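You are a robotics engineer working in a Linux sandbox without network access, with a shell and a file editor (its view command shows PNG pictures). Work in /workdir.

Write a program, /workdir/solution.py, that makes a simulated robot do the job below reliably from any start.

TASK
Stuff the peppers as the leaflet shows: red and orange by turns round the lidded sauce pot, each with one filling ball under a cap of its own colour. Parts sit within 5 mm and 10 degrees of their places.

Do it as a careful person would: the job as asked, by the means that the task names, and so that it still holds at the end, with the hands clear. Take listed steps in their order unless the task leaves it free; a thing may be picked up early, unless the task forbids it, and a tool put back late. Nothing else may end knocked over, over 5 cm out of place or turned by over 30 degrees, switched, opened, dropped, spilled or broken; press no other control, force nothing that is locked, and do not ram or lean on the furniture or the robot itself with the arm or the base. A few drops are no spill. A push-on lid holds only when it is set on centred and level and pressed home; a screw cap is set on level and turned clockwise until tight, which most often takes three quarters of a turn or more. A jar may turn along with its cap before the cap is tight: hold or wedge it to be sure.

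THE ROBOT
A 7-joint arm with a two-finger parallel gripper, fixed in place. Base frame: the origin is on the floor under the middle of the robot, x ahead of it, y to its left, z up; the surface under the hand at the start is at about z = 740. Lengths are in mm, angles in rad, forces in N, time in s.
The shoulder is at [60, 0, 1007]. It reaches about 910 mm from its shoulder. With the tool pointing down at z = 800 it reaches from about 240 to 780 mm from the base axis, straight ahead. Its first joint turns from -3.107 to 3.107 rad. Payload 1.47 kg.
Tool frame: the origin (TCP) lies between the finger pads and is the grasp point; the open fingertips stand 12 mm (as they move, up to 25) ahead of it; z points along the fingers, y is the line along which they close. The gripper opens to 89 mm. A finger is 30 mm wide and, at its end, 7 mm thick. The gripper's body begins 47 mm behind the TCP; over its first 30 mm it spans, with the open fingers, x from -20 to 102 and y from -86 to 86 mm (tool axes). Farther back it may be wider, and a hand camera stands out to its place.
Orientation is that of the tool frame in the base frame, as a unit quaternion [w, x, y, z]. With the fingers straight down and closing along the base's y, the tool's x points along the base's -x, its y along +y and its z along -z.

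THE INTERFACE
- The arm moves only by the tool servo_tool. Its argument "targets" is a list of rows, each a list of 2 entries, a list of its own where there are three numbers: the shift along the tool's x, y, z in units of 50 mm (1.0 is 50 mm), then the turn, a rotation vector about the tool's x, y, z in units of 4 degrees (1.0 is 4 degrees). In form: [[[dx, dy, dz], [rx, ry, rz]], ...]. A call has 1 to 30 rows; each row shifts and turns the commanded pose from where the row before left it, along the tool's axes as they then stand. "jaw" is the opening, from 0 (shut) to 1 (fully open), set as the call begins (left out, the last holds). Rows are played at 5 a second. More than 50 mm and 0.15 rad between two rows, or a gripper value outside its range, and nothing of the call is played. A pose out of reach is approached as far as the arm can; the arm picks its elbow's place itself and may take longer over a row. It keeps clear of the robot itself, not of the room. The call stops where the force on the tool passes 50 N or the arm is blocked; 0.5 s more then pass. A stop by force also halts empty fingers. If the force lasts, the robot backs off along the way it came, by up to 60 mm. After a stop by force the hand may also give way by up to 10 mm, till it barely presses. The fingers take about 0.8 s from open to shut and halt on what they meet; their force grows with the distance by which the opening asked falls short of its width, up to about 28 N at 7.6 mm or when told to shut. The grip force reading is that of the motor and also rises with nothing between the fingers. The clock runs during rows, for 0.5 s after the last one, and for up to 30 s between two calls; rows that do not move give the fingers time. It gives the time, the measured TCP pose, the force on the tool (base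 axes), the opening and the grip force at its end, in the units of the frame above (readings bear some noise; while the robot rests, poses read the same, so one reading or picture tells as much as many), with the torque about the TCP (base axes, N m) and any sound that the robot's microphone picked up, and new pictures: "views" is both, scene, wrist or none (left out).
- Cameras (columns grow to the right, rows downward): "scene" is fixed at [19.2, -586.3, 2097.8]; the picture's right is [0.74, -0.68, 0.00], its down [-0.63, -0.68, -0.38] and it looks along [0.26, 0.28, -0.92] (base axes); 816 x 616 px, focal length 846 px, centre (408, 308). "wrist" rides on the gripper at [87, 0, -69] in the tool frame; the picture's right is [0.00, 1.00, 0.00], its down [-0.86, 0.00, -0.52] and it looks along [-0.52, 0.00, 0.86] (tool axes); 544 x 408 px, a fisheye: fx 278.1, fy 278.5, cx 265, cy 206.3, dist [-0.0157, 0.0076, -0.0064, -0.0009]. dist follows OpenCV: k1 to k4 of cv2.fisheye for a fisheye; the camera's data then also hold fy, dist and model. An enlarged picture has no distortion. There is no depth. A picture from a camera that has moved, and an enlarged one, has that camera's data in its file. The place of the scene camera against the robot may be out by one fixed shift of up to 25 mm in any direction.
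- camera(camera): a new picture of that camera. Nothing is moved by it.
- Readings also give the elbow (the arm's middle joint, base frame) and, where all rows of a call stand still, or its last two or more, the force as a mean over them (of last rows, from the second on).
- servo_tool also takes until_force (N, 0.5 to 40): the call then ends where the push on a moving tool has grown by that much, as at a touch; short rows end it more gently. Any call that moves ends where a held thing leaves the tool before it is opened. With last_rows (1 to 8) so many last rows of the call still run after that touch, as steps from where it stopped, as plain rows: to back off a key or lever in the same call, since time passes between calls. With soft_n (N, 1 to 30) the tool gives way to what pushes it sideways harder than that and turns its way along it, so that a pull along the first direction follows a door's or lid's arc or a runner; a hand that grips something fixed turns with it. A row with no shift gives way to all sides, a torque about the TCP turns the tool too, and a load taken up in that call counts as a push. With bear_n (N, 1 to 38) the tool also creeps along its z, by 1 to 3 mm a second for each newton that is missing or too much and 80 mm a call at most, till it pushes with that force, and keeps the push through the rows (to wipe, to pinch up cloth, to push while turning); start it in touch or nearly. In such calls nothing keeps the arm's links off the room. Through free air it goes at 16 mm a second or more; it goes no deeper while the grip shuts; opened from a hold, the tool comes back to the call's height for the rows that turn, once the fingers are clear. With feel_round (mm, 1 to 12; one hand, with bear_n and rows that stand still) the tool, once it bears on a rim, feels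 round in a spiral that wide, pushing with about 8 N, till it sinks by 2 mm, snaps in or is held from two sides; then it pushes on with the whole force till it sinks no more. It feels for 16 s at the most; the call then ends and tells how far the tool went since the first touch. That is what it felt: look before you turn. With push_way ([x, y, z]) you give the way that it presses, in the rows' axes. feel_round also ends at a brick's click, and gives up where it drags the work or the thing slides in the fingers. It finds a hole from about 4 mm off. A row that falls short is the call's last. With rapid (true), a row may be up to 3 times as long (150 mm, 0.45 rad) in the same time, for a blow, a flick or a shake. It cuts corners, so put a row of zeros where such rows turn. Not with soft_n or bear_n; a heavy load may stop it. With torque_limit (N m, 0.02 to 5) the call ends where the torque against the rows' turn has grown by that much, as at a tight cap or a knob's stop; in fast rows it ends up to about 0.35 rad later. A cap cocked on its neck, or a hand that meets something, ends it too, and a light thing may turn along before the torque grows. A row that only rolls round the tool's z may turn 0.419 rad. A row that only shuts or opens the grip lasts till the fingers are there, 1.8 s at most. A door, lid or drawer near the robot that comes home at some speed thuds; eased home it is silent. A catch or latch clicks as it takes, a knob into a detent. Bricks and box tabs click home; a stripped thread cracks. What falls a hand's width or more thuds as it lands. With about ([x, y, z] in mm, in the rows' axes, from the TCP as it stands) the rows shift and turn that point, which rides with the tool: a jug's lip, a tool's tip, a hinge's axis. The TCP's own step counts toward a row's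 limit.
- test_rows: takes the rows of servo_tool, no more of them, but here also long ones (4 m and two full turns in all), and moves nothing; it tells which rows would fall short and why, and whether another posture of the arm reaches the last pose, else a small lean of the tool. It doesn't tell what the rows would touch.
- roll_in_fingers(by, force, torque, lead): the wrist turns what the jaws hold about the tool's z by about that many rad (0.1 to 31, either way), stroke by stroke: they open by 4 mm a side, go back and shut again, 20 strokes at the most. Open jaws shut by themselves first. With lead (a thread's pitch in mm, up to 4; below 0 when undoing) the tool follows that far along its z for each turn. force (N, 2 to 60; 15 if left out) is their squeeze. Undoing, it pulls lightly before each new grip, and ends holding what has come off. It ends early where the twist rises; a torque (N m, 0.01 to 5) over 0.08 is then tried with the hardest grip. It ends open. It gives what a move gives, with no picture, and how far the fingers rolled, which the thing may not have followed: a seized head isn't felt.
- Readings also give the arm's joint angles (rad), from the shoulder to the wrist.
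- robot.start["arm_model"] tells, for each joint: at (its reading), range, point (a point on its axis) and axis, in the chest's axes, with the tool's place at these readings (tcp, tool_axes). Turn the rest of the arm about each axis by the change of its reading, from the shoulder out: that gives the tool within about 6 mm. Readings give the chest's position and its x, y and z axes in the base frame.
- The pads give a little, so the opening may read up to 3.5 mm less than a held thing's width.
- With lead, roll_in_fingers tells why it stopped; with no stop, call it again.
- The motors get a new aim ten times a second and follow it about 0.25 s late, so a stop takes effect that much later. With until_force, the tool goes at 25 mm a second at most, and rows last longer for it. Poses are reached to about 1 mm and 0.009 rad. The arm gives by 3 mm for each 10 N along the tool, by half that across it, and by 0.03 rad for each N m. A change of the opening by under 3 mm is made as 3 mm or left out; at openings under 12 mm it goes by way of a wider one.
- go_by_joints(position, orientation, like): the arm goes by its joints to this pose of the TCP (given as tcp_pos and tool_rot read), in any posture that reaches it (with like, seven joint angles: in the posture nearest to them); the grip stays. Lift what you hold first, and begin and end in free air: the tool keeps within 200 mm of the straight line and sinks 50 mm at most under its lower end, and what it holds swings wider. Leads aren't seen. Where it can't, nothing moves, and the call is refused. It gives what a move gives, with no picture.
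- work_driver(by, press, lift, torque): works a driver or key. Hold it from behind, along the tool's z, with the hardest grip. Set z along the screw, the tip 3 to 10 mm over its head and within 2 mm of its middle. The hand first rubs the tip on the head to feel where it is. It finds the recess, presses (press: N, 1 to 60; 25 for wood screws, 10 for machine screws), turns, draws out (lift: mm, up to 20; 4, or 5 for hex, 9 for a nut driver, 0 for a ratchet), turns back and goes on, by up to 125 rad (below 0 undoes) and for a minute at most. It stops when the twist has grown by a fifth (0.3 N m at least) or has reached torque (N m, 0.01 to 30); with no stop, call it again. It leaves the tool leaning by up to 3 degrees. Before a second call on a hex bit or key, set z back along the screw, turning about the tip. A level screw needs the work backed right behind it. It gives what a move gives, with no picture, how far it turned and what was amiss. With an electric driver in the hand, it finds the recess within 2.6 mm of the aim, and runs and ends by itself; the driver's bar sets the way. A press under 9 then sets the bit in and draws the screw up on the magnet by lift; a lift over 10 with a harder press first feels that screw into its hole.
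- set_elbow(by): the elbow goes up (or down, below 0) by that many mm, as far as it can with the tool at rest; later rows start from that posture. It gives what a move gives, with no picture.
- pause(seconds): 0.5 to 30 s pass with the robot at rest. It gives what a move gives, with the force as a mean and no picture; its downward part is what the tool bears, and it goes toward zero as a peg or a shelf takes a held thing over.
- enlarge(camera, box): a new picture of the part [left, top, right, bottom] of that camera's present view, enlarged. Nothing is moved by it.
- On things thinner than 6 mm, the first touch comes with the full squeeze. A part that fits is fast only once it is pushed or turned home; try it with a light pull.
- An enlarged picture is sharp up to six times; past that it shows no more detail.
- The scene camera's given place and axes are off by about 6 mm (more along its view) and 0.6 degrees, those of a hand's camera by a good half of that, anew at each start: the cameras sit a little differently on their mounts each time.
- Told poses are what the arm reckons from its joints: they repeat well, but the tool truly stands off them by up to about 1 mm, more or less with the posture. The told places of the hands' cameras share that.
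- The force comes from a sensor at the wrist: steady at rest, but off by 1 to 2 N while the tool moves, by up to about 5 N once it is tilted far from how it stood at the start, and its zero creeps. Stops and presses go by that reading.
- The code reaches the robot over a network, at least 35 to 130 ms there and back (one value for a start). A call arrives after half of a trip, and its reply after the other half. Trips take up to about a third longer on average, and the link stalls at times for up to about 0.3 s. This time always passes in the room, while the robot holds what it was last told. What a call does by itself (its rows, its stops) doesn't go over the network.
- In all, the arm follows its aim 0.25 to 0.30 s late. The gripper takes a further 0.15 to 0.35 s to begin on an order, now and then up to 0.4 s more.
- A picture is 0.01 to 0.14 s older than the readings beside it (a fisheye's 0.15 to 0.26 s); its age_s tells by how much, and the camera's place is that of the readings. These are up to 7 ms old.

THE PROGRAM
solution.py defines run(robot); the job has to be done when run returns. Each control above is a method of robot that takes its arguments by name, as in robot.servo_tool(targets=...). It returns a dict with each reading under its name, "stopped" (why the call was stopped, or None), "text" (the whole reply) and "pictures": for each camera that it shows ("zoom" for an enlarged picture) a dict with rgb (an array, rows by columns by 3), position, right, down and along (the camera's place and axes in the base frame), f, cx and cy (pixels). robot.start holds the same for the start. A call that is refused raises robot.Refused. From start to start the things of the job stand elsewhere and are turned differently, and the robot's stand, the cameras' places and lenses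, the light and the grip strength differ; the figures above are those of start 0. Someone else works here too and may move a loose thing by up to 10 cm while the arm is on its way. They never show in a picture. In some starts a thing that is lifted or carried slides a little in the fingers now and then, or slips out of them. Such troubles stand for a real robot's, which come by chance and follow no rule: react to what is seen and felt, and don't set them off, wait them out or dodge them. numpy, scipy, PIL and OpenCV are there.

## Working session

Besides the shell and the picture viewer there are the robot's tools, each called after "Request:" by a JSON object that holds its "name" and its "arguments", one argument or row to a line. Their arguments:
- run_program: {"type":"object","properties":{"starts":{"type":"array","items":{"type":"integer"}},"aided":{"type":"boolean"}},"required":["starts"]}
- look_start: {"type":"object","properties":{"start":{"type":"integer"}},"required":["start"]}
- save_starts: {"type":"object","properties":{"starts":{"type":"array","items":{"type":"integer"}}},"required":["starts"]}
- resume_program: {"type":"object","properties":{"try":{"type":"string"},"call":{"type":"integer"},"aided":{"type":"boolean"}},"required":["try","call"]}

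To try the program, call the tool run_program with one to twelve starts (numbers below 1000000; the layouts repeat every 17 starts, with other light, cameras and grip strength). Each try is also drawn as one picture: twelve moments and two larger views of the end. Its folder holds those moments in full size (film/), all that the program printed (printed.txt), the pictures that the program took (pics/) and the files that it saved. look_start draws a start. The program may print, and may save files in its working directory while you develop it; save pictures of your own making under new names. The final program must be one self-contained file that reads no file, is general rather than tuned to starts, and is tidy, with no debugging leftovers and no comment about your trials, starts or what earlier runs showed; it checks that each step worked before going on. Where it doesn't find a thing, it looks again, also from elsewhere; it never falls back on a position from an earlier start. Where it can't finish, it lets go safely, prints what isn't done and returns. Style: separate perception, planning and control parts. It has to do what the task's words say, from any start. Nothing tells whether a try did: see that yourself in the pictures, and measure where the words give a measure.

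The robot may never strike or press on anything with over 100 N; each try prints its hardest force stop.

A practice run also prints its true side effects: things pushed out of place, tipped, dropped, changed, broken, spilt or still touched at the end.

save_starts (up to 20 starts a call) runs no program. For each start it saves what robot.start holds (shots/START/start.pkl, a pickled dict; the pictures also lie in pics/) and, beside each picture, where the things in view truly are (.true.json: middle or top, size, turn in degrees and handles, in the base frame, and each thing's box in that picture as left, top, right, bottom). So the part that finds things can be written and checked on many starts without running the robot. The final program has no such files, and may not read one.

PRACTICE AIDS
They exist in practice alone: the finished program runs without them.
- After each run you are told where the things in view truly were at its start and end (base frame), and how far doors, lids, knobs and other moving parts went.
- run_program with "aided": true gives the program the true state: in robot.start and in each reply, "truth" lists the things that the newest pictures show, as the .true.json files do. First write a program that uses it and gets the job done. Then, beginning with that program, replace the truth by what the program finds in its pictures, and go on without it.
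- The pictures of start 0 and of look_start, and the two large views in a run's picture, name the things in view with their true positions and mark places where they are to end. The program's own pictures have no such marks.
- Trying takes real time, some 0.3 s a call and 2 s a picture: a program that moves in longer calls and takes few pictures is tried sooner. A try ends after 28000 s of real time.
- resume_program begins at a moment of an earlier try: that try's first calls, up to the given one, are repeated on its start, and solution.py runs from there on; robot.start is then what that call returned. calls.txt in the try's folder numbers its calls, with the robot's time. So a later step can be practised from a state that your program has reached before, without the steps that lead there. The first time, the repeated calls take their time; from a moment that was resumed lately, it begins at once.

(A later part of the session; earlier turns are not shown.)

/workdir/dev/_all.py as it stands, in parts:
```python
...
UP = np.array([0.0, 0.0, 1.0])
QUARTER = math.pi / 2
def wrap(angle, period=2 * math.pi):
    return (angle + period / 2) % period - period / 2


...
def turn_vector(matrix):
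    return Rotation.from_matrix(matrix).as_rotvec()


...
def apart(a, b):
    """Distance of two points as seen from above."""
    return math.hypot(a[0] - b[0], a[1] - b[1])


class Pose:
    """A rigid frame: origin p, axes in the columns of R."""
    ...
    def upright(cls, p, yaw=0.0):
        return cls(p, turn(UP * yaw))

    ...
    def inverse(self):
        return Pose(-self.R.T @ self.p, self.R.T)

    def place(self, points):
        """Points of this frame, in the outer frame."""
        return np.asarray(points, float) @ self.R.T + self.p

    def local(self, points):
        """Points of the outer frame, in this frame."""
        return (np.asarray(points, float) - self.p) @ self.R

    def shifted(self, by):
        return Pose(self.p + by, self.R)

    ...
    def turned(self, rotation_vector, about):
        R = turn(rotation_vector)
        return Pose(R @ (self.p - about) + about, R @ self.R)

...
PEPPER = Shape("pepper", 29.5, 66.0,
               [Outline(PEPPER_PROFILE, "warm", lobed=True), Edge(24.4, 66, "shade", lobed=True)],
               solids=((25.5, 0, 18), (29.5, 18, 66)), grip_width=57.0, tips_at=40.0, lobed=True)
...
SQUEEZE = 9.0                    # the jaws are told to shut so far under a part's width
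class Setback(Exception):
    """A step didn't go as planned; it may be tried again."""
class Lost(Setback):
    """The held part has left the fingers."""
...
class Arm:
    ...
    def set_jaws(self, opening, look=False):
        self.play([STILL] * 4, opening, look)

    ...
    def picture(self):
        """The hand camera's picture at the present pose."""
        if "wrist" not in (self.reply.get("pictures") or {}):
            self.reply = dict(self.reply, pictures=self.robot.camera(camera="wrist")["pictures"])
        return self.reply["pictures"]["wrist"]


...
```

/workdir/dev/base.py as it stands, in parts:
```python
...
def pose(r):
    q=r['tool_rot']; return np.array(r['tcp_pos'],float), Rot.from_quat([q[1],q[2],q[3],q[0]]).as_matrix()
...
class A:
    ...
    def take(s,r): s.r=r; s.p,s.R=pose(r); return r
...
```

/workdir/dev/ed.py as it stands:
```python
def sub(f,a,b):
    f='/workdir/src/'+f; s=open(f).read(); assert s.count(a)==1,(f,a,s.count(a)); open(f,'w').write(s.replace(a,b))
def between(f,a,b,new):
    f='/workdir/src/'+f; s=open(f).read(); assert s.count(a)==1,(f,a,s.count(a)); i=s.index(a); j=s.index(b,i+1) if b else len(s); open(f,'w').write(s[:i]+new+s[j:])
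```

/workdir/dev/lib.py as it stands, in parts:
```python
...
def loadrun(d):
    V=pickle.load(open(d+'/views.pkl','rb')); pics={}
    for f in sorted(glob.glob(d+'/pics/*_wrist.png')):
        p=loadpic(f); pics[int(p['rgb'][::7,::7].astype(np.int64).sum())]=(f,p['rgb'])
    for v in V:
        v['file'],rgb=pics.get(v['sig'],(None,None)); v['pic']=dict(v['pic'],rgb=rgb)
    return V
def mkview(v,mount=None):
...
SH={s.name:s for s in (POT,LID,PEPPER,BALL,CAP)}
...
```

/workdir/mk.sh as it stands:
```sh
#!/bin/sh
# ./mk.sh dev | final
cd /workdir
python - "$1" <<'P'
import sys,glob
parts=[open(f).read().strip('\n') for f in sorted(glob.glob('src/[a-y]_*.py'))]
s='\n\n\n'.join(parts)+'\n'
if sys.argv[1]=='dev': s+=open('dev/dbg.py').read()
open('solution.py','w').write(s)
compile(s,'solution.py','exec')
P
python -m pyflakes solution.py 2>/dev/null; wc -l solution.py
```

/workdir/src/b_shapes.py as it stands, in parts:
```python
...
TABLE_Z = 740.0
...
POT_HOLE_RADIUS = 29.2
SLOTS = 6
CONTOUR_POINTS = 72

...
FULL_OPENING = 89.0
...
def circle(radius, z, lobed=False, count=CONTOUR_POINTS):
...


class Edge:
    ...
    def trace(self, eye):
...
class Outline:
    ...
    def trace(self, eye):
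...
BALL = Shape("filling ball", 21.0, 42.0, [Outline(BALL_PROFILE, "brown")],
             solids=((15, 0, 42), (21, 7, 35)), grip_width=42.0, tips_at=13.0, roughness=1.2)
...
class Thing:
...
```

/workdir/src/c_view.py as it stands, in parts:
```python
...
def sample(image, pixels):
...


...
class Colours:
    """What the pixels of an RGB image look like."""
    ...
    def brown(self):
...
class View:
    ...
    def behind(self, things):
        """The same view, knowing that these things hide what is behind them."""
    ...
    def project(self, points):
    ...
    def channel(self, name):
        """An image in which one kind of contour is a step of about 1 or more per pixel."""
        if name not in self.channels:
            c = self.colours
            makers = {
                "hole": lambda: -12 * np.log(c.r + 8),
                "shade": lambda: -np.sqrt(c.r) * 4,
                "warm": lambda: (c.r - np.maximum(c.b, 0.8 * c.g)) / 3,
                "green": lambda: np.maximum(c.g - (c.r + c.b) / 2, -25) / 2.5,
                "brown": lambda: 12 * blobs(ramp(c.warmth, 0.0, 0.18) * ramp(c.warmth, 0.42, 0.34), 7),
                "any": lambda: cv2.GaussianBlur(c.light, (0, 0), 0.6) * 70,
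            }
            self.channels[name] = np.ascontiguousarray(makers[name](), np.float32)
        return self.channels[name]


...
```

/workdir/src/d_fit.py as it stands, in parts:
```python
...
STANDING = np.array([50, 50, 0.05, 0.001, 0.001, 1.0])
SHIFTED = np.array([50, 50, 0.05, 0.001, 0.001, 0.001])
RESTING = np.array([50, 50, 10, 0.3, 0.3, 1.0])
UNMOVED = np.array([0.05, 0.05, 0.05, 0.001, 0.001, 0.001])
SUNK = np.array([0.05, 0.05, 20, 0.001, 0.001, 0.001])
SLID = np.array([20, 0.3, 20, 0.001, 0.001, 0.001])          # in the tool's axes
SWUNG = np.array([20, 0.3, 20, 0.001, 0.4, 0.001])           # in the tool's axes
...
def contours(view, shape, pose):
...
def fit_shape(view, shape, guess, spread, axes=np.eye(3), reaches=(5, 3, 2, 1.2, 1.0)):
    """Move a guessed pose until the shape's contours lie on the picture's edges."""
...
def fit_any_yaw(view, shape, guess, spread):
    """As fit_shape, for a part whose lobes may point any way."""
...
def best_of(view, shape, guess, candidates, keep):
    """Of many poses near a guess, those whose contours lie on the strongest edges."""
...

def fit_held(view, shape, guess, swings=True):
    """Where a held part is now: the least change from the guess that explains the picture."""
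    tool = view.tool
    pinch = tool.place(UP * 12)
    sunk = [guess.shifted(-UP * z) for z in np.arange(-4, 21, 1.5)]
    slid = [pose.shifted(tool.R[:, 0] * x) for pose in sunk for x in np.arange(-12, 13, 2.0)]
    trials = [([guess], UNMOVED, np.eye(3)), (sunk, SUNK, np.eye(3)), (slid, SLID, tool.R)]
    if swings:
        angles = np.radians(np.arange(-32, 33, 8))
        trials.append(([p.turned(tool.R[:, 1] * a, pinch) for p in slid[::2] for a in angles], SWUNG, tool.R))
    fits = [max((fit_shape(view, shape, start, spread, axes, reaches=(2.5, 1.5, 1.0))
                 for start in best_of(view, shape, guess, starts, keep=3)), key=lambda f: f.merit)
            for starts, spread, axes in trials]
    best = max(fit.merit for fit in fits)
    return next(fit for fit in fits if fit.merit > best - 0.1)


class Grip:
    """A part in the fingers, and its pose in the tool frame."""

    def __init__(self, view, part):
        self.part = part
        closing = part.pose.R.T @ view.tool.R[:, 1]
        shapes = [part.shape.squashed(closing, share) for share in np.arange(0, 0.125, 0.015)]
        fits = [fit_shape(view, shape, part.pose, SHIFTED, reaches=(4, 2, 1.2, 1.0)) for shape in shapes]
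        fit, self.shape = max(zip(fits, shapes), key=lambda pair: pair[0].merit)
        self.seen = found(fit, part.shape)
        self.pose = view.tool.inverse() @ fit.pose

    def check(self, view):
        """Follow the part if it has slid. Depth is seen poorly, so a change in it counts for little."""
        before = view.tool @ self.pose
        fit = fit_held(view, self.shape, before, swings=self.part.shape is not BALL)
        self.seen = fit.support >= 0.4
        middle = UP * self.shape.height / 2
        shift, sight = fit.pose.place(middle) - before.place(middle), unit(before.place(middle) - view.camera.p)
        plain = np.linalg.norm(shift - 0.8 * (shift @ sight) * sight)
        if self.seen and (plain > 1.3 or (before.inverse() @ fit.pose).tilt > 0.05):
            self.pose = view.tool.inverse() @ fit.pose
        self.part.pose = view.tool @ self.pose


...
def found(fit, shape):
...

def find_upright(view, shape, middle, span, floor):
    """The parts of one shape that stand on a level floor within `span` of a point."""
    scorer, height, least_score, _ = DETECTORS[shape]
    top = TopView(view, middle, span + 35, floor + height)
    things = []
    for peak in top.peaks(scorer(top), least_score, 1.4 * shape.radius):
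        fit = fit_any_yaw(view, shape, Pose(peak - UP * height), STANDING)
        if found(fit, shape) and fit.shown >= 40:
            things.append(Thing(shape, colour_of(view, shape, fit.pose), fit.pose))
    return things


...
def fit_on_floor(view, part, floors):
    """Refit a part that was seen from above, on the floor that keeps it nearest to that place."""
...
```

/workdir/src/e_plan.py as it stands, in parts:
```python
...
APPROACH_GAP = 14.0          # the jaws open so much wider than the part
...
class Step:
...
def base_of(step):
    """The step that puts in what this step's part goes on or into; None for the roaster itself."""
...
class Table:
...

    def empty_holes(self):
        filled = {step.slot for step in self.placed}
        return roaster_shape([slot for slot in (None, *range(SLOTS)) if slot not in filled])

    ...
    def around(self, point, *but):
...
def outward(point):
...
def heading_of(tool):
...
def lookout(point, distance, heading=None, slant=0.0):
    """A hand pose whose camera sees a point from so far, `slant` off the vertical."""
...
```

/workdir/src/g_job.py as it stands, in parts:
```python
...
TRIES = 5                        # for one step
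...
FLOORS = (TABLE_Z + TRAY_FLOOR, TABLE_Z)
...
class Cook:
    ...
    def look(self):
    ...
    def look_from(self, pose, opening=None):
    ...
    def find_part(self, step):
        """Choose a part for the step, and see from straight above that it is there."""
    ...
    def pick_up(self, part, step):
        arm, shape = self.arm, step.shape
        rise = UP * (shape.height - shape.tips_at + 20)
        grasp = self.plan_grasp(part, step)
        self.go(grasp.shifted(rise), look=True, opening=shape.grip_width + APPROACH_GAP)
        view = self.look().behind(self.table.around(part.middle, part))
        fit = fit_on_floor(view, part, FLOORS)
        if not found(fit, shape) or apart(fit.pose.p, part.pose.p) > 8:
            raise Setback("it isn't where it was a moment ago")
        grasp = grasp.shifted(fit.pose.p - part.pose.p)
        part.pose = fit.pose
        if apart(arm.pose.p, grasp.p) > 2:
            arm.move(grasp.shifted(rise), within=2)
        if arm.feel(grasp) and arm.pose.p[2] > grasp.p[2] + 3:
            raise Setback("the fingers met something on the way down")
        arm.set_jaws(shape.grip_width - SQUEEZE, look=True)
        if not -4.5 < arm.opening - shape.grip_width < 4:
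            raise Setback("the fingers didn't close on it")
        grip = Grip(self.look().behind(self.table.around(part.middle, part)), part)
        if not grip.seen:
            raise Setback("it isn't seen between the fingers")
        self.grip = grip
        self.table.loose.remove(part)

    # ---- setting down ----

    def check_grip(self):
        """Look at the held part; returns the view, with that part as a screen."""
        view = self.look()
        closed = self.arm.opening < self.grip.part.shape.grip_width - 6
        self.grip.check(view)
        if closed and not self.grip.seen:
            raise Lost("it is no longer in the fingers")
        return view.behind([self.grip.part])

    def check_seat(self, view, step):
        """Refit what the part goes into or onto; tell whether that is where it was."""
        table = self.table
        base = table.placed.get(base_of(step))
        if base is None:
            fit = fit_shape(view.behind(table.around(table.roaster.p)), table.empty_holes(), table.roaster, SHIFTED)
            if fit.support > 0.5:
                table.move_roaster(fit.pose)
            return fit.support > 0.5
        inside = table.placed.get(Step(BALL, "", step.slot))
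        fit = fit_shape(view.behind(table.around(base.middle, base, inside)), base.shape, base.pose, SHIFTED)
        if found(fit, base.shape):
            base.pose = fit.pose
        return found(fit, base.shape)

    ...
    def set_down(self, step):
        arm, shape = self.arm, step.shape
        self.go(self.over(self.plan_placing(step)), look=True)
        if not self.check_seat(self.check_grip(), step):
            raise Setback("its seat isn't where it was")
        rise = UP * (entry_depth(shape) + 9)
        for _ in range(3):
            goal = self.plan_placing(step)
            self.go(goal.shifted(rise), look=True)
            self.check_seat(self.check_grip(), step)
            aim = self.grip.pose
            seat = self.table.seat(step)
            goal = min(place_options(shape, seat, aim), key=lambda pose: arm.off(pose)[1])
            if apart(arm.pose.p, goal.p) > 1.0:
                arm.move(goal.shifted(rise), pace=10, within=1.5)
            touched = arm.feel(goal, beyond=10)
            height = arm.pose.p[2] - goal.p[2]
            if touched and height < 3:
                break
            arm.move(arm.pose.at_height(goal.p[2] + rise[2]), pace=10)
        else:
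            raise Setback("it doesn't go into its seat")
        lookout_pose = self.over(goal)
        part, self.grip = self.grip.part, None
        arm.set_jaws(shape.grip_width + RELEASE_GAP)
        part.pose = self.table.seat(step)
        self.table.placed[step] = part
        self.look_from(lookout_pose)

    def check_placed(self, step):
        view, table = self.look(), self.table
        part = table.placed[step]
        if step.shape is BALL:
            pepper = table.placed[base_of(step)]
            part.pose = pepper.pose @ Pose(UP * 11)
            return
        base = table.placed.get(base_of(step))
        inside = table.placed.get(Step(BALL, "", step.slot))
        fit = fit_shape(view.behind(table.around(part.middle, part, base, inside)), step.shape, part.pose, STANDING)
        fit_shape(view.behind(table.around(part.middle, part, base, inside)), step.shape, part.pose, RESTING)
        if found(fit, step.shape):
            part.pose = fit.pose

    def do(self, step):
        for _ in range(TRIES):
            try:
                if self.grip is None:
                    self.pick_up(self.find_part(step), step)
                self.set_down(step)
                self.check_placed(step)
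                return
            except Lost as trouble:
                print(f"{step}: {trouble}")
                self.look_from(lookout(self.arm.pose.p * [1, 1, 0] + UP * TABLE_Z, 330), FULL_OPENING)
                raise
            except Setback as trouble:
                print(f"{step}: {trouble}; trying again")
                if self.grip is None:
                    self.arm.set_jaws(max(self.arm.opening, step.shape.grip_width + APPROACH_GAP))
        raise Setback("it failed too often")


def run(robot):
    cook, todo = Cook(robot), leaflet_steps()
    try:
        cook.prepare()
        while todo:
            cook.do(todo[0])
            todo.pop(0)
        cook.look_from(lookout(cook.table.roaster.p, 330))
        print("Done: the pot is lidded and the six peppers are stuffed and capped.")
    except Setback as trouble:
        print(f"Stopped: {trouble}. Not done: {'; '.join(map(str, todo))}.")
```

```bash
cd /workdir && cat > /tmp/e1.py <<'E'
exec(open('/workdir/dev/ed.py').read())
sub('c_view.py','''                "green": lambda: np.maximum(c.g - (c.r + c.b) / 2, -25) / 2.5,
''','')
sub('d_fit.py','''RESTING = np.array([50, 50, 10, 0.3, 0.3, 1.0])
''','')
sub('d_fit.py','''SLID = np''','''TWISTED = np.array([0.05, 0.05, 20, 0.001, 0.001, 0.4])
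SLID = np''')
between('d_fit.py','def fit_held(','class Grip:','''def fit_held(view, shape, guess):
    """Where a held part is now: the least change from the guess that explains the picture."""
    tool = view.tool
    pinch = tool.place(UP * 12)
    sunk = [guess.shifted(-UP * z) for z in np.arange(-12, 19, 1.5)]
    slid = [pose.shifted(tool.R[:, 0] * x) for pose in sunk for x in np.arange(-12, 13, 2.0)]
    angles = np.radians(np.arange(-32, 33, 8))
    twisted = [pose @ Pose.upright((0, 0, 0), a / 2) for pose in sunk for a in angles]
    swung = [pose.turned(tool.R[:, 1] * a, pinch) for pose in slid[::2] for a in angles]
    trials = [([guess], UNMOVED, np.eye(3)), (sunk, SUNK, np.eye(3)),
              (twisted if shape.lobed else sunk, TWISTED if shape.lobed else SUNK, np.eye(3)),
              (slid, SLID, tool.R), (swung, SWUNG, tool.R)]
    fits = [max((fit_shape(view, shape, start, spread, axes, reaches=(2.5, 1.5, 1.0))
                 for start in best_of(view, shape, guess, starts, keep=3)), key=lambda f: f.merit)
            for starts, spread, axes in trials]
    best = max(fit.merit for fit in fits)
    return next(fit for fit in fits if fit.merit > best - 0.1)


''')
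sub('d_fit.py','''        fit = fit_held(view, self.shape, before, swings=self.part.shape is not BALL)
''','''        fit = fit_held(view, self.shape, before)
''')
sub('d_fit.py','''        if self.seen and (plain > 1.3 or (before.inverse() @ fit.pose).tilt > 0.05):
''','''        if self.seen and (plain > 1.3 or np.linalg.norm(turn_vector(before.R.T @ fit.pose.R)) > 0.05):
''')
sub('d_fit.py','''def find_upright(''','''def holds_ball(view, pepper):
    """Whether the top of a filling ball shows in a pepper's mouth."""
    top = pepper.place(np.vstack([circle(r, PEPPER_BOTTOM + 40, count=24) for r in (3, 6, 9)]))
    return Colours(sample(view.rgb, view.project(top)[None])).brown.mean() > 0.65


def find_upright(''')
sub('b_shapes.py','''SLOTS = 6
''','''PEPPER_BOTTOM = 11.0     # a ball rests so far over a pepper's foot
SLOTS = 6
''')
between('g_job.py','    def check_grip(','    def check_seat(','''    def check_grip(self):
        """See that the part is still held, and how; returns the view, with that part as a screen."""
        view, part = self.look(), self.grip.part
        if self.arm.opening < part.shape.grip_width - SQUEEZE + 1.5:
            raise Lost("it is no longer in the fingers")
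        if part.shape is not BALL:
            self.grip.check(view)
        part.pose = view.tool @ self.grip.pose
        return view.behind([part])

''')
sub('d_fit.py','''        self.part.pose = view.tool @ self.pose
''','')
sub('g_job.py','''            if touched and height < 3:
''','''            if touched and height < (12 if shape is BALL else 3):
''')
between('g_job.py','    def check_placed(','def run(','''    def check_placed(self, step):
        view, table = self.look(), self.table
        part, seat, base = table.placed[step], table.seat(step), table.placed.get(base_of(step))
        if step.shape is BALL:
            part.pose = base.pose @ Pose(UP * PEPPER_BOTTOM)
            if not holds_ball(view, base.pose):
                del table.placed[step]
                raise Lost("it isn't in its pepper")
            return
        inside = table.placed.get(Step(BALL, "", step.slot))
        fit = fit_any_yaw(view.behind(table.around(part.middle, part, base, inside)), step.shape, seat, STANDING)
        if not found(fit, step.shape):
            del table.placed[step]
            raise Lost("it isn't on its seat")
        part.pose = fit.pose
        twist = wrap(fit.pose.yaw - table.roaster.yaw, QUARTER) if step.shape.lobed else 0.0
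        if apart(fit.pose.p, seat.p) > 4 or abs(twist) > math.radians(6.5):
            raise Setback("it doesn't sit true")

    def do(self, step):
        for _ in range(TRIES):
            try:
                if self.grip is None:
                    self.pick_up(self.table.placed.get(step) or self.find_part(step), step)
                self.set_down(step)
                self.check_placed(step)
                return
            except Lost as trouble:
                print(f"{step}: {trouble}")
                self.grip, spot = None, self.arm.pose.p * [1, 1, 0] + UP * TABLE_Z
                self.look()
                for side in (0, -1, 1):
                    self.look_from(lookout(spot, 330, outward(spot) + side, 0.3 * abs(side)), FULL_OPENING)
            except Setback as trouble:
                print(f"{step}: {trouble}; trying again")
                if self.grip is None:
                    self.arm.set_jaws(max(self.arm.opening, step.shape.grip_width + APPROACH_GAP))
        raise Setback("it failed too often")


''')
sub('g_job.py','''        fit = fit_on_floor(view, part, FLOORS)
''','''        fit = fit_on_floor(view, part, FLOORS if part in self.table.loose else [part.pose.p[2]])
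''')
sub('g_job.py','''        self.table.loose.remove(part)

    # ---- setting''','''        self.table.take(part)

    # ---- setting''')
sub('e_plan.py','''    def empty_holes(self):''','''    def take(self, thing):
        self.loose = [t for t in self.loose if t is not thing]
        self.placed = {step: t for step, t in self.placed.items() if t is not thing}

    def empty_holes(self):''')
E
python /tmp/e1.py && sed -i 's/fit_held(v,g.shape,v.tool@g0,n!=.filling ball.)/fit_held(v,g.shape,v.tool@g0)/' /tmp/t10.py && cat > /tmp/t18.py <<'E'
# replay of held fits against the truth
exec(open('/workdir/dev/lib.py').read())
key={'pepper':'hollow','cap':'cap','filling ball':'ball','sauce pot':'pot','lid':'lid'}
for run in sys.argv[1:]:
  V=loadrun(run); out=''; g=None
  def truth(k,n,tool):
    T=[t for t in V[k]['truth'] or [] if key[n] in t['name'] and 'centre' in t and np.linalg.norm(tool.local(t['centre']))<55]
    return (tool.local(T[0]['centre']),T[0]['yaw']-np.degrees(heading_of(tool)),T[0].get('tilt')) if T else None
  for k,vv in enumerate(V):
    for j,(n,p,R,sup,by,scr) in enumerate(vv['fits']):
        if n=='filling ball': continue
        if by=='fit_on_floor' and p[2]>742: P=Pose(p,R)
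        if by=='pick_up' and j==0:
            v=mkview(vv); g=Grip(v,Thing(SH[n],'',P)); print(out); out=f'{k} {n[:4]} sq {3-np.trace(g.shape.contours[0].matrix):.2f}'; g0=g.pose; t0=truth(k,n,v.tool)
        if by=='check':
            v=mkview(vv); g.check(v); mid=UP*SH[n].height/2; d=g.pose.place(mid)-g0.place(mid); rv=np.degrees(turn_vector(g.pose.R@g0.R.T)); t=truth(k,n,v.tool)
            out+=' | '+('' if g.seen else 'UNSEEN ')+(f'est {d.round(1)} r{rv.round()}' if np.abs(d).max()>.1 or np.abs(rv).max()>.1 else '.')
            if t and t0 and (np.abs(t[0]-t0[0]).max()>1.6 or abs(wrap(t[1]-t0[1],90))>2 or t[2]>1.5+t0[2]): out+=f' TRUE {(t[0]-t0[0]).round(1)} yaw {wrap(t[1]-t0[1],90):.0f} tilt {t[2]}'
  print(out)
E
python /tmp/t18.py runs/012_start14 runs/012_start0
```

```text
12 sauc sq 0.00 | . | .
19 lid sq 0.00 | . | .
26 pepp sq 0.08 | . | .
33 pepp sq 0.07 | . | .
40 pepp sq 0.09 | . | .
47 pepp sq 0.08 | . | .
54 pepp sq 0.08 | . | . TRUE [-0.7 -0.1  2.9] yaw -0 tilt 0
61 pepp sq 0.08 | . TRUE [-0.2  0.3 -0.9] yaw -5 tilt 0 | . TRUE [ 0.3  0.5 -0.5] yaw -5 tilt 0

12 sauc sq 0.00 | . | .
19 lid sq 0.02 | . | .
26 pepp sq 0.08 | . | .
33 pepp sq 0.08 | est [ 0.  -0.   0.8] r[-0. -0. -4.] | est [ 0.  -0.   0.8] r[-0. -0. -4.]
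40 pepp sq 0.06 | . | .
47 pepp sq 0.09 | . | .
70 pepp sq 0.06 | . | .
77 pepp sq 0.08 | . | .
126 cap sq 0.03 | . | .
133 cap sq 0.03 | . | .
140 cap sq 0.03 | . | .
147 cap sq 0.03 | . | .
154 cap sq 0.03 | . | .
161 cap sq 0.03 | est [-0.  -0.  -1.1] r[-0.  0. -8.] | est [-0.  -0.  -1.1] r[-0.  0. -8.]
```

```bash
cd /workdir && cat > /tmp/e2.py <<'E'
exec(open('/workdir/dev/ed.py').read())
sub('d_fit.py','''TWISTED = np.array([0.05, 0.05, 20, 0.001, 0.001, 0.4])
''','')
sub('d_fit.py','''    twisted = [pose @ Pose.upright((0, 0, 0), a / 2) for pose in sunk for a in angles]
''','')
sub('d_fit.py','''    trials = [([guess], UNMOVED, np.eye(3)), (sunk, SUNK, np.eye(3)),
              (twisted if shape.lobed else sunk, TWISTED if shape.lobed else SUNK, np.eye(3)),
''','''    trials = [([guess], UNMOVED, np.eye(3)), (sunk, SUNK, np.eye(3)),
''')
sub('g_job.py','''height < (12 if shape is BALL else 3)''','''height < {BALL: 12, PEPPER: 8}.get(shape, 3)''')
E
python /tmp/e2.py && ./mk.sh dev
```

```text
1464 solution.py
```

Request:
{"name": "run_program", "arguments": {
  "starts": [1,2,3,4,5,6,7,8],
  "aided": true
}}

```text
start 1: the program ran to its end; ended at 686 s after 234 calls; force stops 0; side effects: none; picture: runs/013_start1/film.png
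truly, at the start (base frame, mm): pepper roaster middle [421.0, 328.0, 758.0], turned -41.0 degrees; red hollow pepper middle [34.0, 495.0, 777.0], turned -41.0 degrees; red pepper cap middle [201.0, 562.0, 767.0], turned -41.0 degrees; filling ball middle [504.0, 77.0, 765.0], turned -39.0 degrees; orange hollow pepper middle [95.0, 441.0, 777.0], turned -4.0 degrees; orange pepper cap middle [139.0, 616.0, 767.0], turned 12.0 degrees; filling ball middle [565.0, 28.0, 765.0], turned 22.0 degrees; red hollow pepper middle [157.0, 387.0, 777.0], turned 33.0 degrees; red pepper cap middle [191.0, 676.0, 767.0], turned 65.0 degrees; filling ball middle [625.0, -21.0, 765.0], turned 83.0 degrees; orange hollow pepper middle [148.0, 502.0, 777.0], turned 70.0 degrees; orange pepper cap middle [262.0, 508.0, 767.0], turned 118.0 degrees; filling ball middle [552.0, 135.0, 765.0], turned 144.0 degrees; red hollow pepper middle [86.0, 556.0, 777.0], turned 107.0 degrees; red pepper cap middle [315.0, 568.0, 767.0], turned 171.0 degrees; filling ball middle [612.0, 86.0, 765.0], turned -155.0 degrees
truly, at the end (base frame, mm): pepper roaster middle [421.0, 328.0, 758.0], turned -41.0 degrees; red hollow pepper middle [437.0, 405.0, 778.0], turned -43.0 degrees; red pepper cap middle [437.0, 405.0, 827.0], turned -42.0 degrees; orange hollow pepper middle [404.0, 248.0, 778.0], turned -38.0 degrees; orange pepper cap middle [405.0, 246.0, 827.0], turned -35.0 degrees; red hollow pepper middle [343.0, 302.0, 778.0], turned -40.0 degrees; red pepper cap middle [343.0, 300.0, 827.0], turned 52.0 degrees; orange hollow pepper middle [359.0, 384.0, 778.0], turned 46.0 degrees; orange pepper cap middle [498.0, 356.0, 827.0], turned 50.0 degrees; red hollow pepper middle [483.0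, 272.0, 778.0], turned 140.0 degrees; red pepper cap middle [483.0, 272.0, 827.0], turned 140.0 degrees; orange hollow pepper middle [498.0, 355.0, 778.0], turned 51.0 degrees; orange pepper cap middle [359.0, 383.0, 827.0], turned -139.0 degrees; sauce pot lid middle [422.0, 326.0, 812.0], turned -4.0 degrees; pepper leaflet middle [602.0, 533.0, 873.0], turned -41.0 degrees; steel filling tray middle [641.0, 121.0, 746.0], turned -39.0 degrees
red cap in place 3: it doesn't sit true; trying again
orange cap in place 6: it doesn't sit true; trying again
Done: the pot is lidded and the six peppers are stuffed and capped.
real 578 cpu 71 views 179

start 2: the program ran to its end; ended at 651 s after 214 calls; force stops 0; side effects: none; picture: runs/013_start2/film.png
truly, at the start (base frame, mm): pepper roaster middle [411.0, 318.0, 758.0], turned -39.0 degrees; red hollow pepper middle [19.0, 486.0, 777.0], turned -38.0 degrees; red pepper cap middle [181.0, 563.0, 767.0], turned -38.0 degrees; filling ball middle [556.0, 87.0, 765.0], turned -48.0 degrees; orange hollow pepper middle [84.0, 436.0, 777.0], turned -1.0 degrees; orange pepper cap middle [116.0, 613.0, 767.0], turned 15.0 degrees; filling ball middle [609.0, 30.0, 765.0], turned 13.0 degrees; red hollow pepper middle [149.0, 386.0, 777.0], turned 36.0 degrees; red pepper cap middle [165.0, 676.0, 767.0], turned 68.0 degrees; filling ball middle [661.0, -28.0, 765.0], turned 74.0 degrees; orange hollow pepper middle [133.0, 500.0, 777.0], turned 73.0 degrees; orange pepper cap middle [246.0, 513.0, 767.0], turned 121.0 degrees; filling ball middle [612.0, 138.0, 765.0], turned 135.0 degrees; red hollow pepper middle [68.0, 550.0, 777.0], turned 110.0 degrees; red pepper cap middle [295.0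, 577.0, 767.0], turned 174.0 degrees; filling ball middle [664.0, 80.0, 765.0], turned -164.0 degrees
truly, at the end (base frame, mm): pepper roaster middle [411.0, 318.0, 758.0], turned -39.0 degrees; red hollow pepper middle [335.0, 287.0, 778.0], turned -40.0 degrees; red pepper cap middle [424.0, 396.0, 827.0], turned -38.0 degrees; orange hollow pepper middle [399.0, 236.0, 778.0], turned -41.0 degrees; orange pepper cap middle [398.0, 236.0, 827.0], turned -40.0 degrees; red hollow pepper middle [475.0, 265.0, 778.0], turned -37.0 degrees; red pepper cap middle [335.0, 286.0, 827.0], turned 52.0 degrees; orange hollow pepper middle [348.0, 368.0, 778.0], turned -40.0 degrees; orange pepper cap middle [489.0, 344.0, 827.0], turned 52.0 degrees; red hollow pepper middle [424.0, 398.0, 778.0], turned 145.0 degrees; red pepper cap middle [476.0, 265.0, 827.0], turned 148.0 degrees; orange hollow pepper middle [488.0, 346.0, 778.0], turned 53.0 degrees; orange pepper cap middle [347.0, 367.0, 827.0], turned -125.0 degrees; sauce pot middle [412.0, 318.0, 773.0], turned -29.0 degrees; sauce pot lid middle [413.0, 318.0, 812.0], turned -18.0 degrees; pepper leaflet middle [593.0, 526.0, 873.0], turned -45.0 degrees
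red pepper in place 3: it doesn't sit true; trying again
red pepper in place 5: it isn't where it was a moment ago; trying again
filling ball in place 5: it isn't where it was a moment ago; trying again
Done: the pot is lidded and the six peppers are stuffed and capped.
real 544 cpu 53 views 162

start 3: the program ran to its end; ended at 622 s after 209 calls; force stops 0; side effects: none; picture: runs/013_start3/film.png
truly, at the start (base frame, mm): pepper roaster middle [450.0, 352.0, 758.0], turned -45.0 degrees; red hollow pepper middle [82.0, 508.0, 777.0], turned -40.0 degrees; red pepper cap middle [248.0, 578.0, 767.0], turned -40.0 degrees; filling ball middle [579.0, 89.0, 765.0], turned -40.0 degrees; orange hollow pepper middle [145.0, 455.0, 777.0], turned -3.0 degrees; orange pepper cap middle [185.0, 631.0, 767.0], turned 13.0 degrees; filling ball middle [638.0, 39.0, 765.0], turned 21.0 degrees; red hollow pepper middle [208.0, 403.0, 777.0], turned 34.0 degrees; red pepper cap middle [236.0, 692.0, 767.0], turned 66.0 degrees; filling ball middle [698.0, -11.0, 765.0], turned 82.0 degrees; orange hollow pepper middle [196.0, 517.0, 777.0], turned 71.0 degrees; orange pepper cap middle [311.0, 525.0, 767.0], turned 119.0 degrees; filling ball middle [627.0, 147.0, 765.0], turned 143.0 degrees; red hollow pepper middle [134.0, 569.0, 777.0], turned 108.0 degrees; red pepper cap middle [362.0, 587.0, 767.0], turned 172.0 degrees; filling ball middle [687.0, 97.0, 765.0], turned -156.0 degrees
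truly, at the end (base frame, mm): pepper roaster middle [450.0, 352.0, 758.0], turned -45.0 degrees; red hollow pepper middle [370.0, 332.0, 778.0], turned -135.0 degrees; red pepper cap middle [473.0, 430.0, 827.0], turned -45.0 degrees; orange hollow pepper middle [428.0, 274.0, 778.0], turned -46.0 degrees; orange pepper cap middle [393.0, 412.0, 827.0], turned -44.0 degrees; red hollow pepper middle [507.0, 296.0, 778.0], turned -46.0 degrees; red pepper cap middle [370.0, 332.0, 827.0], turned 46.0 degrees; orange hollow pepper middle [392.0, 412.0, 778.0], turned 46.0 degrees; orange pepper cap middle [428.0, 272.0, 827.0], turned 134.0 degrees; red hollow pepper middle [473.0, 431.0, 778.0], turned 137.0 degrees; red pepper cap middle [506.0, 295.0, 827.0], turned 136.0 degrees; orange hollow pepper middle [528.0, 374.0, 778.0], turned 47.0 degrees; orange pepper cap middle [530.0, 375.0, 827.0], turned -136.0 degrees; sauce pot lid middle [451.0, 351.0, 812.0], turned -4.0 degrees; pepper leaflet middle [637.0, 569.0, 873.0], turned -41.0 degrees; grey pepper tray middle [222.0, 547.0, 746.0], turned -40.0 degrees
orange cap in place 6: it isn't where it was a moment ago; trying again
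Done: the pot is lidded and the six peppers are stuffed and capped.
real 520 cpu 55 views 157

start 4: the program ran to its end; ended at 630 s after 209 calls; force stops 0; side effects: none; picture: runs/013_start4/film.png
truly, at the start (base frame, mm): pepper roaster middle [412.0, 306.0, 758.0], turned -42.0 degrees; red hollow pepper middle [45.0, 486.0, 777.0], turned -41.0 degrees; red pepper cap middle [212.0, 552.0, 767.0], turned -41.0 degrees; filling ball middle [549.0, 50.0, 765.0], turned -37.0 degrees; orange hollow pepper middle [106.0, 432.0, 777.0], turned -4.0 degrees; orange pepper cap middle [150.0, 606.0, 767.0], turned 12.0 degrees; filling ball middle [612.0, 3.0, 765.0], turned 24.0 degrees; red hollow pepper middle [168.0, 378.0, 777.0], turned 33.0 degrees; red pepper cap middle [203.0, 666.0, 767.0], turned 65.0 degrees; filling ball middle [674.0, -44.0, 765.0], turned 85.0 degrees; orange hollow pepper middle [159.0, 492.0, 777.0], turned 70.0 degrees; orange pepper cap middle [273.0, 498.0, 767.0], turned 118.0 degrees; filling ball middle [594.0, 110.0, 765.0], turned 146.0 degrees; red hollow pepper middle [97.0, 546.0, 777.0], turned 107.0 degrees; red pepper cap middle [326.0, 558.0, 767.0], turned 171.0 degrees; filling ball middle [657.0, 63.0, 765.0], turned -153.0 degrees
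truly, at the end (base frame, mm): pepper roaster middle [412.0, 306.0, 758.0], turned -42.0 degrees; red hollow pepper middle [332.0, 281.0, 778.0], turned -132.0 degrees; red pepper cap middle [430.0, 386.0, 827.0], turned -41.0 degrees; orange hollow pepper middle [351.0, 362.0, 778.0], turned -134.0 degrees; orange pepper cap middle [349.0, 360.0, 827.0], turned -43.0 degrees; red hollow pepper middle [472.0, 251.0, 778.0], turned -42.0 degrees; red pepper cap middle [332.0, 281.0, 827.0], turned 49.0 degrees; orange hollow pepper middle [395.0, 225.0, 778.0], turned 47.0 degrees; orange pepper cap middle [393.0, 224.0, 827.0], turned 49.0 degrees; red hollow pepper middle [429.0, 387.0, 778.0], turned 141.0 degrees; red pepper cap middle [471.0, 250.0, 827.0], turned 141.0 degrees; orange hollow pepper middle [487.0, 331.0, 778.0], turned 49.0 degrees; orange pepper cap middle [488.0, 330.0, 827.0], turned -132.0 degrees; sauce pot middle [413.0, 306.0, 773.0], turned -16.0 degrees; sauce pot lid middle [412.0, 306.0, 812.0], turned 1.0 degrees; pepper leaflet middle [602.0, 533.0, 873.0], turned -41.0 degrees
orange pepper in place 4: it isn't where it was a moment ago; trying again
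Done: the pot is lidded and the six peppers are stuffed and capped.
real 522 cpu 57 views 158

start 5: the program ran to its end; ended at 637 s after 219 calls; force stops 0; side effects: none; picture: runs/013_start5/film.png
truly, at the start (base frame, mm): pepper roaster middle [490.0, -19.0, 758.0], turned -86.0 degrees; red hollow pepper middle [325.0, 363.0, 777.0], turned -86.0 degrees; red pepper cap middle [490.0, 291.0, 767.0], turned -86.0 degrees; filling ball middle [363.0, -289.0, 765.0], turned -78.0 degrees; orange hollow pepper middle [331.0, 281.0, 777.0], turned -49.0 degrees; orange pepper cap middle [485.0, 373.0, 767.0], turned -33.0 degrees; filling ball middle [379.0, -365.0, 765.0], turned -17.0 degrees; red hollow pepper middle [336.0, 199.0, 777.0], turned -12.0 degrees; red pepper cap middle [565.0, 378.0, 767.0], turned 20.0 degrees; filling ball middle [395.0, -442.0, 765.0], turned 44.0 degrees; orange hollow pepper middle [410.0, 286.0, 777.0], turned 25.0 degrees; orange pepper cap middle [495.0, 209.0, 767.0], turned 73.0 degrees; filling ball middle [437.0, -274.0, 765.0], turned 105.0 degrees; red hollow pepper middle [405.0, 368.0, 777.0], turned 62.0 degrees; red pepper cap middle [575.0, 214.0, 767.0], turned 126.0 degrees; filling ball middle [453.0, -350.0, 765.0], turned 166.0 degrees
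truly, at the end (base frame, mm): pepper roaster middle [490.0, -19.0, 758.0], turned -86.0 degrees; red hollow pepper middle [416.0, 17.0, 778.0], turned -175.0 degrees; red pepper cap middle [558.0, 27.0, 827.0], turned -87.0 degrees; orange hollow pepper middle [486.0, 63.0, 778.0], turned -87.0 degrees; orange pepper cap middle [422.0, -65.0, 827.0], turned -85.0 degrees; red hollow pepper middle [498.0, -100.0, 778.0], turned -87.0 degrees; red pepper cap middle [416.0, 18.0, 827.0], turned 5.0 degrees; orange hollow pepper middle [423.0, -65.0, 778.0], turned 4.0 degrees; orange pepper cap middle [563.0, -55.0, 827.0], turned 6.0 degrees; red hollow pepper middle [557.0, 25.0, 778.0], turned 96.0 degrees; red pepper cap middle [498.0, -100.0, 827.0], turned 97.0 degrees; orange hollow pepper middle [563.0, -54.0, 778.0], turned 6.0 degrees; orange pepper cap middle [483.0, 64.0, 827.0], turned -176.0 degrees; sauce pot lid middle [488.0, -20.0, 812.0], turned -40.0 degrees; pepper leaflet middle [753.0, 2.0, 873.0], turned -86.0 degrees; grey pepper tray middle [450.0, 288.0, 746.0], turned -86.0 degrees
orange pepper in place 4: it isn't where it was a moment ago; trying again
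red cap in place 3: it doesn't sit true; trying again
Done: the pot is lidded and the six peppers are stuffed and capped.
real 532 cpu 56 views 162

start 6: the program ran to its end; ended at 688 s after 232 calls; force stops 0; side effects: none; picture: runs/013_start6/film.png
truly, at the start (base frame, mm): pepper roaster middle [447.0, -19.0, 758.0], turned -86.0 degrees; red hollow pepper middle [325.0, 363.0, 777.0], turned -86.0 degrees; red pepper cap middle [490.0, 291.0, 767.0], turned -86.0 degrees; filling ball middle [362.0, -270.0, 765.0], turned -85.0 degrees; orange hollow pepper middle [331.0, 281.0, 777.0], turned -49.0 degrees; orange pepper cap middle [485.0, 373.0, 767.0], turned -33.0 degrees; filling ball middle [369.0, -348.0, 765.0], turned -24.0 degrees; red hollow pepper middle [336.0, 199.0, 777.0], turned -12.0 degrees; red pepper cap middle [565.0, 378.0, 767.0], turned 20.0 degrees; filling ball middle [376.0, -425.0, 765.0], turned 37.0 degrees; orange hollow pepper middle [410.0, 286.0, 777.0], turned 25.0 degrees; orange pepper cap middle [495.0, 209.0, 767.0], turned 73.0 degrees; filling ball middle [437.0, -263.0, 765.0], turned 98.0 degrees; red hollow pepper middle [405.0, 368.0, 777.0], turned 62.0 degrees; red pepper cap middle [575.0, 214.0, 767.0], turned 126.0 degrees; filling ball middle [444.0, -341.0, 765.0], turned 159.0 degrees
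truly, at the end (base frame, mm): pepper roaster middle [447.0, -19.0, 758.0], turned -86.0 degrees; red hollow pepper middle [373.0, 18.0, 778.0], turned -174.0 degrees; red pepper cap middle [517.0, 26.0, 827.0], turned -84.0 degrees; orange hollow pepper middle [378.0, -65.0, 778.0], turned -87.0 degrees; orange pepper cap middle [440.0, 64.0, 827.0], turned -86.0 degrees; red hollow pepper middle [452.0, -100.0, 778.0], turned -87.0 degrees; red pepper cap middle [373.0, 18.0, 827.0], turned 6.0 degrees; orange hollow pepper middle [441.0, 63.0, 778.0], turned 5.0 degrees; orange pepper cap middle [378.0, -65.0, 827.0], turned 3.0 degrees; red hollow pepper middle [517.0, 27.0, 778.0], turned 96.0 degrees; red pepper cap middle [450.0, -101.0, 827.0], turned 94.0 degrees; orange hollow pepper middle [519.0, -54.0, 778.0], turned 5.0 degrees; orange pepper cap middle [520.0, -55.0, 827.0], turned 96.0 degrees; sauce pot middle [448.0, -20.0, 773.0], turned -65.0 degrees; sauce pot lid middle [449.0, -19.0, 812.0], turned -53.0 degrees; pepper leaflet middle [749.0, 21.0, 873.0], turned -89.0 degrees
orange pepper in place 4: it isn't where it was a moment ago; trying again
orange cap in place 2: it doesn't sit true; trying again
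Done: the pot is lidded and the six peppers are stuffed and capped.
real 569 cpu 65 views 177

start 7: the program ran to its end; ended at 672 s after 240 calls; force stops 0; side effects: none; picture: runs/013_start7/film.png
truly, at the start (base frame, mm): pepper roaster middle [488.0, 320.0, 758.0], turned -42.0 degrees; red hollow pepper middle [107.0, 472.0, 777.0], turned -36.0 degrees; red pepper cap middle [268.0, 552.0, 767.0], turned -36.0 degrees; filling ball middle [621.0, 80.0, 765.0], turned -48.0 degrees; orange hollow pepper middle [173.0, 423.0, 777.0], turned 1.0 degrees; orange pepper cap middle [202.0, 601.0, 767.0], turned 17.0 degrees; filling ball middle [674.0, 22.0, 765.0], turned 13.0 degrees; red hollow pepper middle [239.0, 375.0, 777.0], turned 38.0 degrees; red pepper cap middle [249.0, 665.0, 767.0], turned 70.0 degrees; filling ball middle [726.0, -36.0, 765.0], turned 74.0 degrees; orange hollow pepper middle [220.0, 488.0, 777.0], turned 75.0 degrees; orange pepper cap middle [334.0, 503.0, 767.0], turned 123.0 degrees; filling ball middle [677.0, 130.0, 765.0], turned 135.0 degrees; red hollow pepper middle [154.0, 536.0, 777.0], turned 112.0 degrees; red pepper cap middle [381.0, 568.0, 767.0], turned 176.0 degrees; filling ball middle [729.0, 72.0, 765.0], turned -164.0 degrees
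truly, at the end (base frame, mm): pepper roaster middle [488.0, 320.0, 758.0], turned -42.0 degrees; red hollow pepper middle [409.0, 295.0, 778.0], turned -131.0 degrees; red pepper cap middle [506.0, 398.0, 827.0], turned -43.0 degrees; orange hollow pepper middle [468.0, 241.0, 778.0], turned -44.0 degrees; orange pepper cap middle [469.0, 239.0, 827.0], turned -44.0 degrees; red hollow pepper middle [546.0, 265.0, 778.0], turned -40.0 degrees; red pepper cap middle [409.0, 295.0, 827.0], turned 50.0 degrees; orange hollow pepper middle [427.0, 375.0, 778.0], turned 51.0 degrees; orange pepper cap middle [565.0, 344.0, 827.0], turned 139.0 degrees; red hollow pepper middle [506.0, 398.0, 778.0], turned 139.0 degrees; red pepper cap middle [547.0, 265.0, 827.0], turned 139.0 degrees; orange hollow pepper middle [564.0, 345.0, 778.0], turned 48.0 degrees; orange pepper cap middle [426.0, 374.0, 827.0], turned -129.0 degrees; sauce pot middle [489.0, 320.0, 773.0], turned -20.0 degrees; sauce pot lid middle [490.0, 320.0, 812.0], turned -24.0 degrees; pepper leaflet middle [672.0, 533.0, 873.0], turned -41.0 degrees
sauce pot in the middle: it isn't seen between the fingers; trying again
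sauce pot in the middle: it isn't seen between the fingers; trying again
sauce pot in the middle: it isn't where it was a moment ago; trying again
sauce pot in the middle: it slipped out of the fingers
orange cap in place 6: it doesn't sit true; trying again
Done: the pot is lidded and the six peppers are stuffed and capped.
real 570 cpu 59 views 177

start 8: the program ran to its end; ended at 596 s after 200 calls; force stops 0; side effects: none; picture: runs/013_start8/film.png
truly, at the start (base frame, mm): pepper roaster middle [429.0, 35.0, 758.0], turned -86.0 degrees; red hollow pepper middle [282.0, 410.0, 777.0], turned -89.0 degrees; red pepper cap middle [443.0, 330.0, 767.0], turned -89.0 degrees; filling ball middle [375.0, -210.0, 765.0], turned -100.0 degrees; orange hollow pepper middle [283.0, 328.0, 777.0], turned -52.0 degrees; orange pepper cap middle [442.0, 412.0, 767.0], turned -36.0 degrees; filling ball middle [362.0, -287.0, 765.0], turned -39.0 degrees; red hollow pepper middle [284.0, 246.0, 777.0], turned -15.0 degrees; red pepper cap middle [522.0, 412.0, 767.0], turned 17.0 degrees; filling ball middle [349.0, -364.0, 765.0], turned 22.0 degrees; orange hollow pepper middle [363.0, 329.0, 777.0], turned 22.0 degrees; orange pepper cap middle [444.0, 248.0, 767.0], turned 70.0 degrees; filling ball middle [449.0, -222.0, 765.0], turned 83.0 degrees; red hollow pepper middle [362.0, 411.0, 777.0], turned 59.0 degrees; red pepper cap middle [524.0, 248.0, 767.0], turned 123.0 degrees; filling ball middle [436.0, -299.0, 765.0], turned 144.0 degrees
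truly, at the end (base frame, mm): pepper roaster middle [429.0, 35.0, 758.0], turned -86.0 degrees; red hollow pepper middle [355.0, 72.0, 778.0], turned -173.0 degrees; red pepper cap middle [497.0, 77.0, 827.0], turned -87.0 degrees; orange hollow pepper middle [361.0, -12.0, 778.0], turned -88.0 degrees; orange pepper cap middle [361.0, -10.0, 827.0], turned -88.0 degrees; red hollow pepper middle [436.0, -45.0, 778.0], turned -87.0 degrees; red pepper cap middle [355.0, 72.0, 827.0], turned 6.0 degrees; orange hollow pepper middle [424.0, 117.0, 778.0], turned 3.0 degrees; orange pepper cap middle [504.0, 0.0, 827.0], turned 5.0 degrees; red hollow pepper middle [498.0, 77.0, 778.0], turned 95.0 degrees; red pepper cap middle [434.0, -47.0, 827.0], turned 95.0 degrees; orange hollow pepper middle [502.0, -1.0, 778.0], turned 5.0 degrees; orange pepper cap middle [424.0, 117.0, 827.0], turned -176.0 degrees; sauce pot middle [430.0, 34.0, 773.0], turned -60.0 degrees; sauce pot lid middle [430.0, 34.0, 812.0], turned -55.0 degrees; pepper leaflet middle [701.0, 36.0, 873.0], turned -87.0 degrees
Done: the pot is lidded and the six peppers are stuffed and capped.
real 508 cpu 53 views 151
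```

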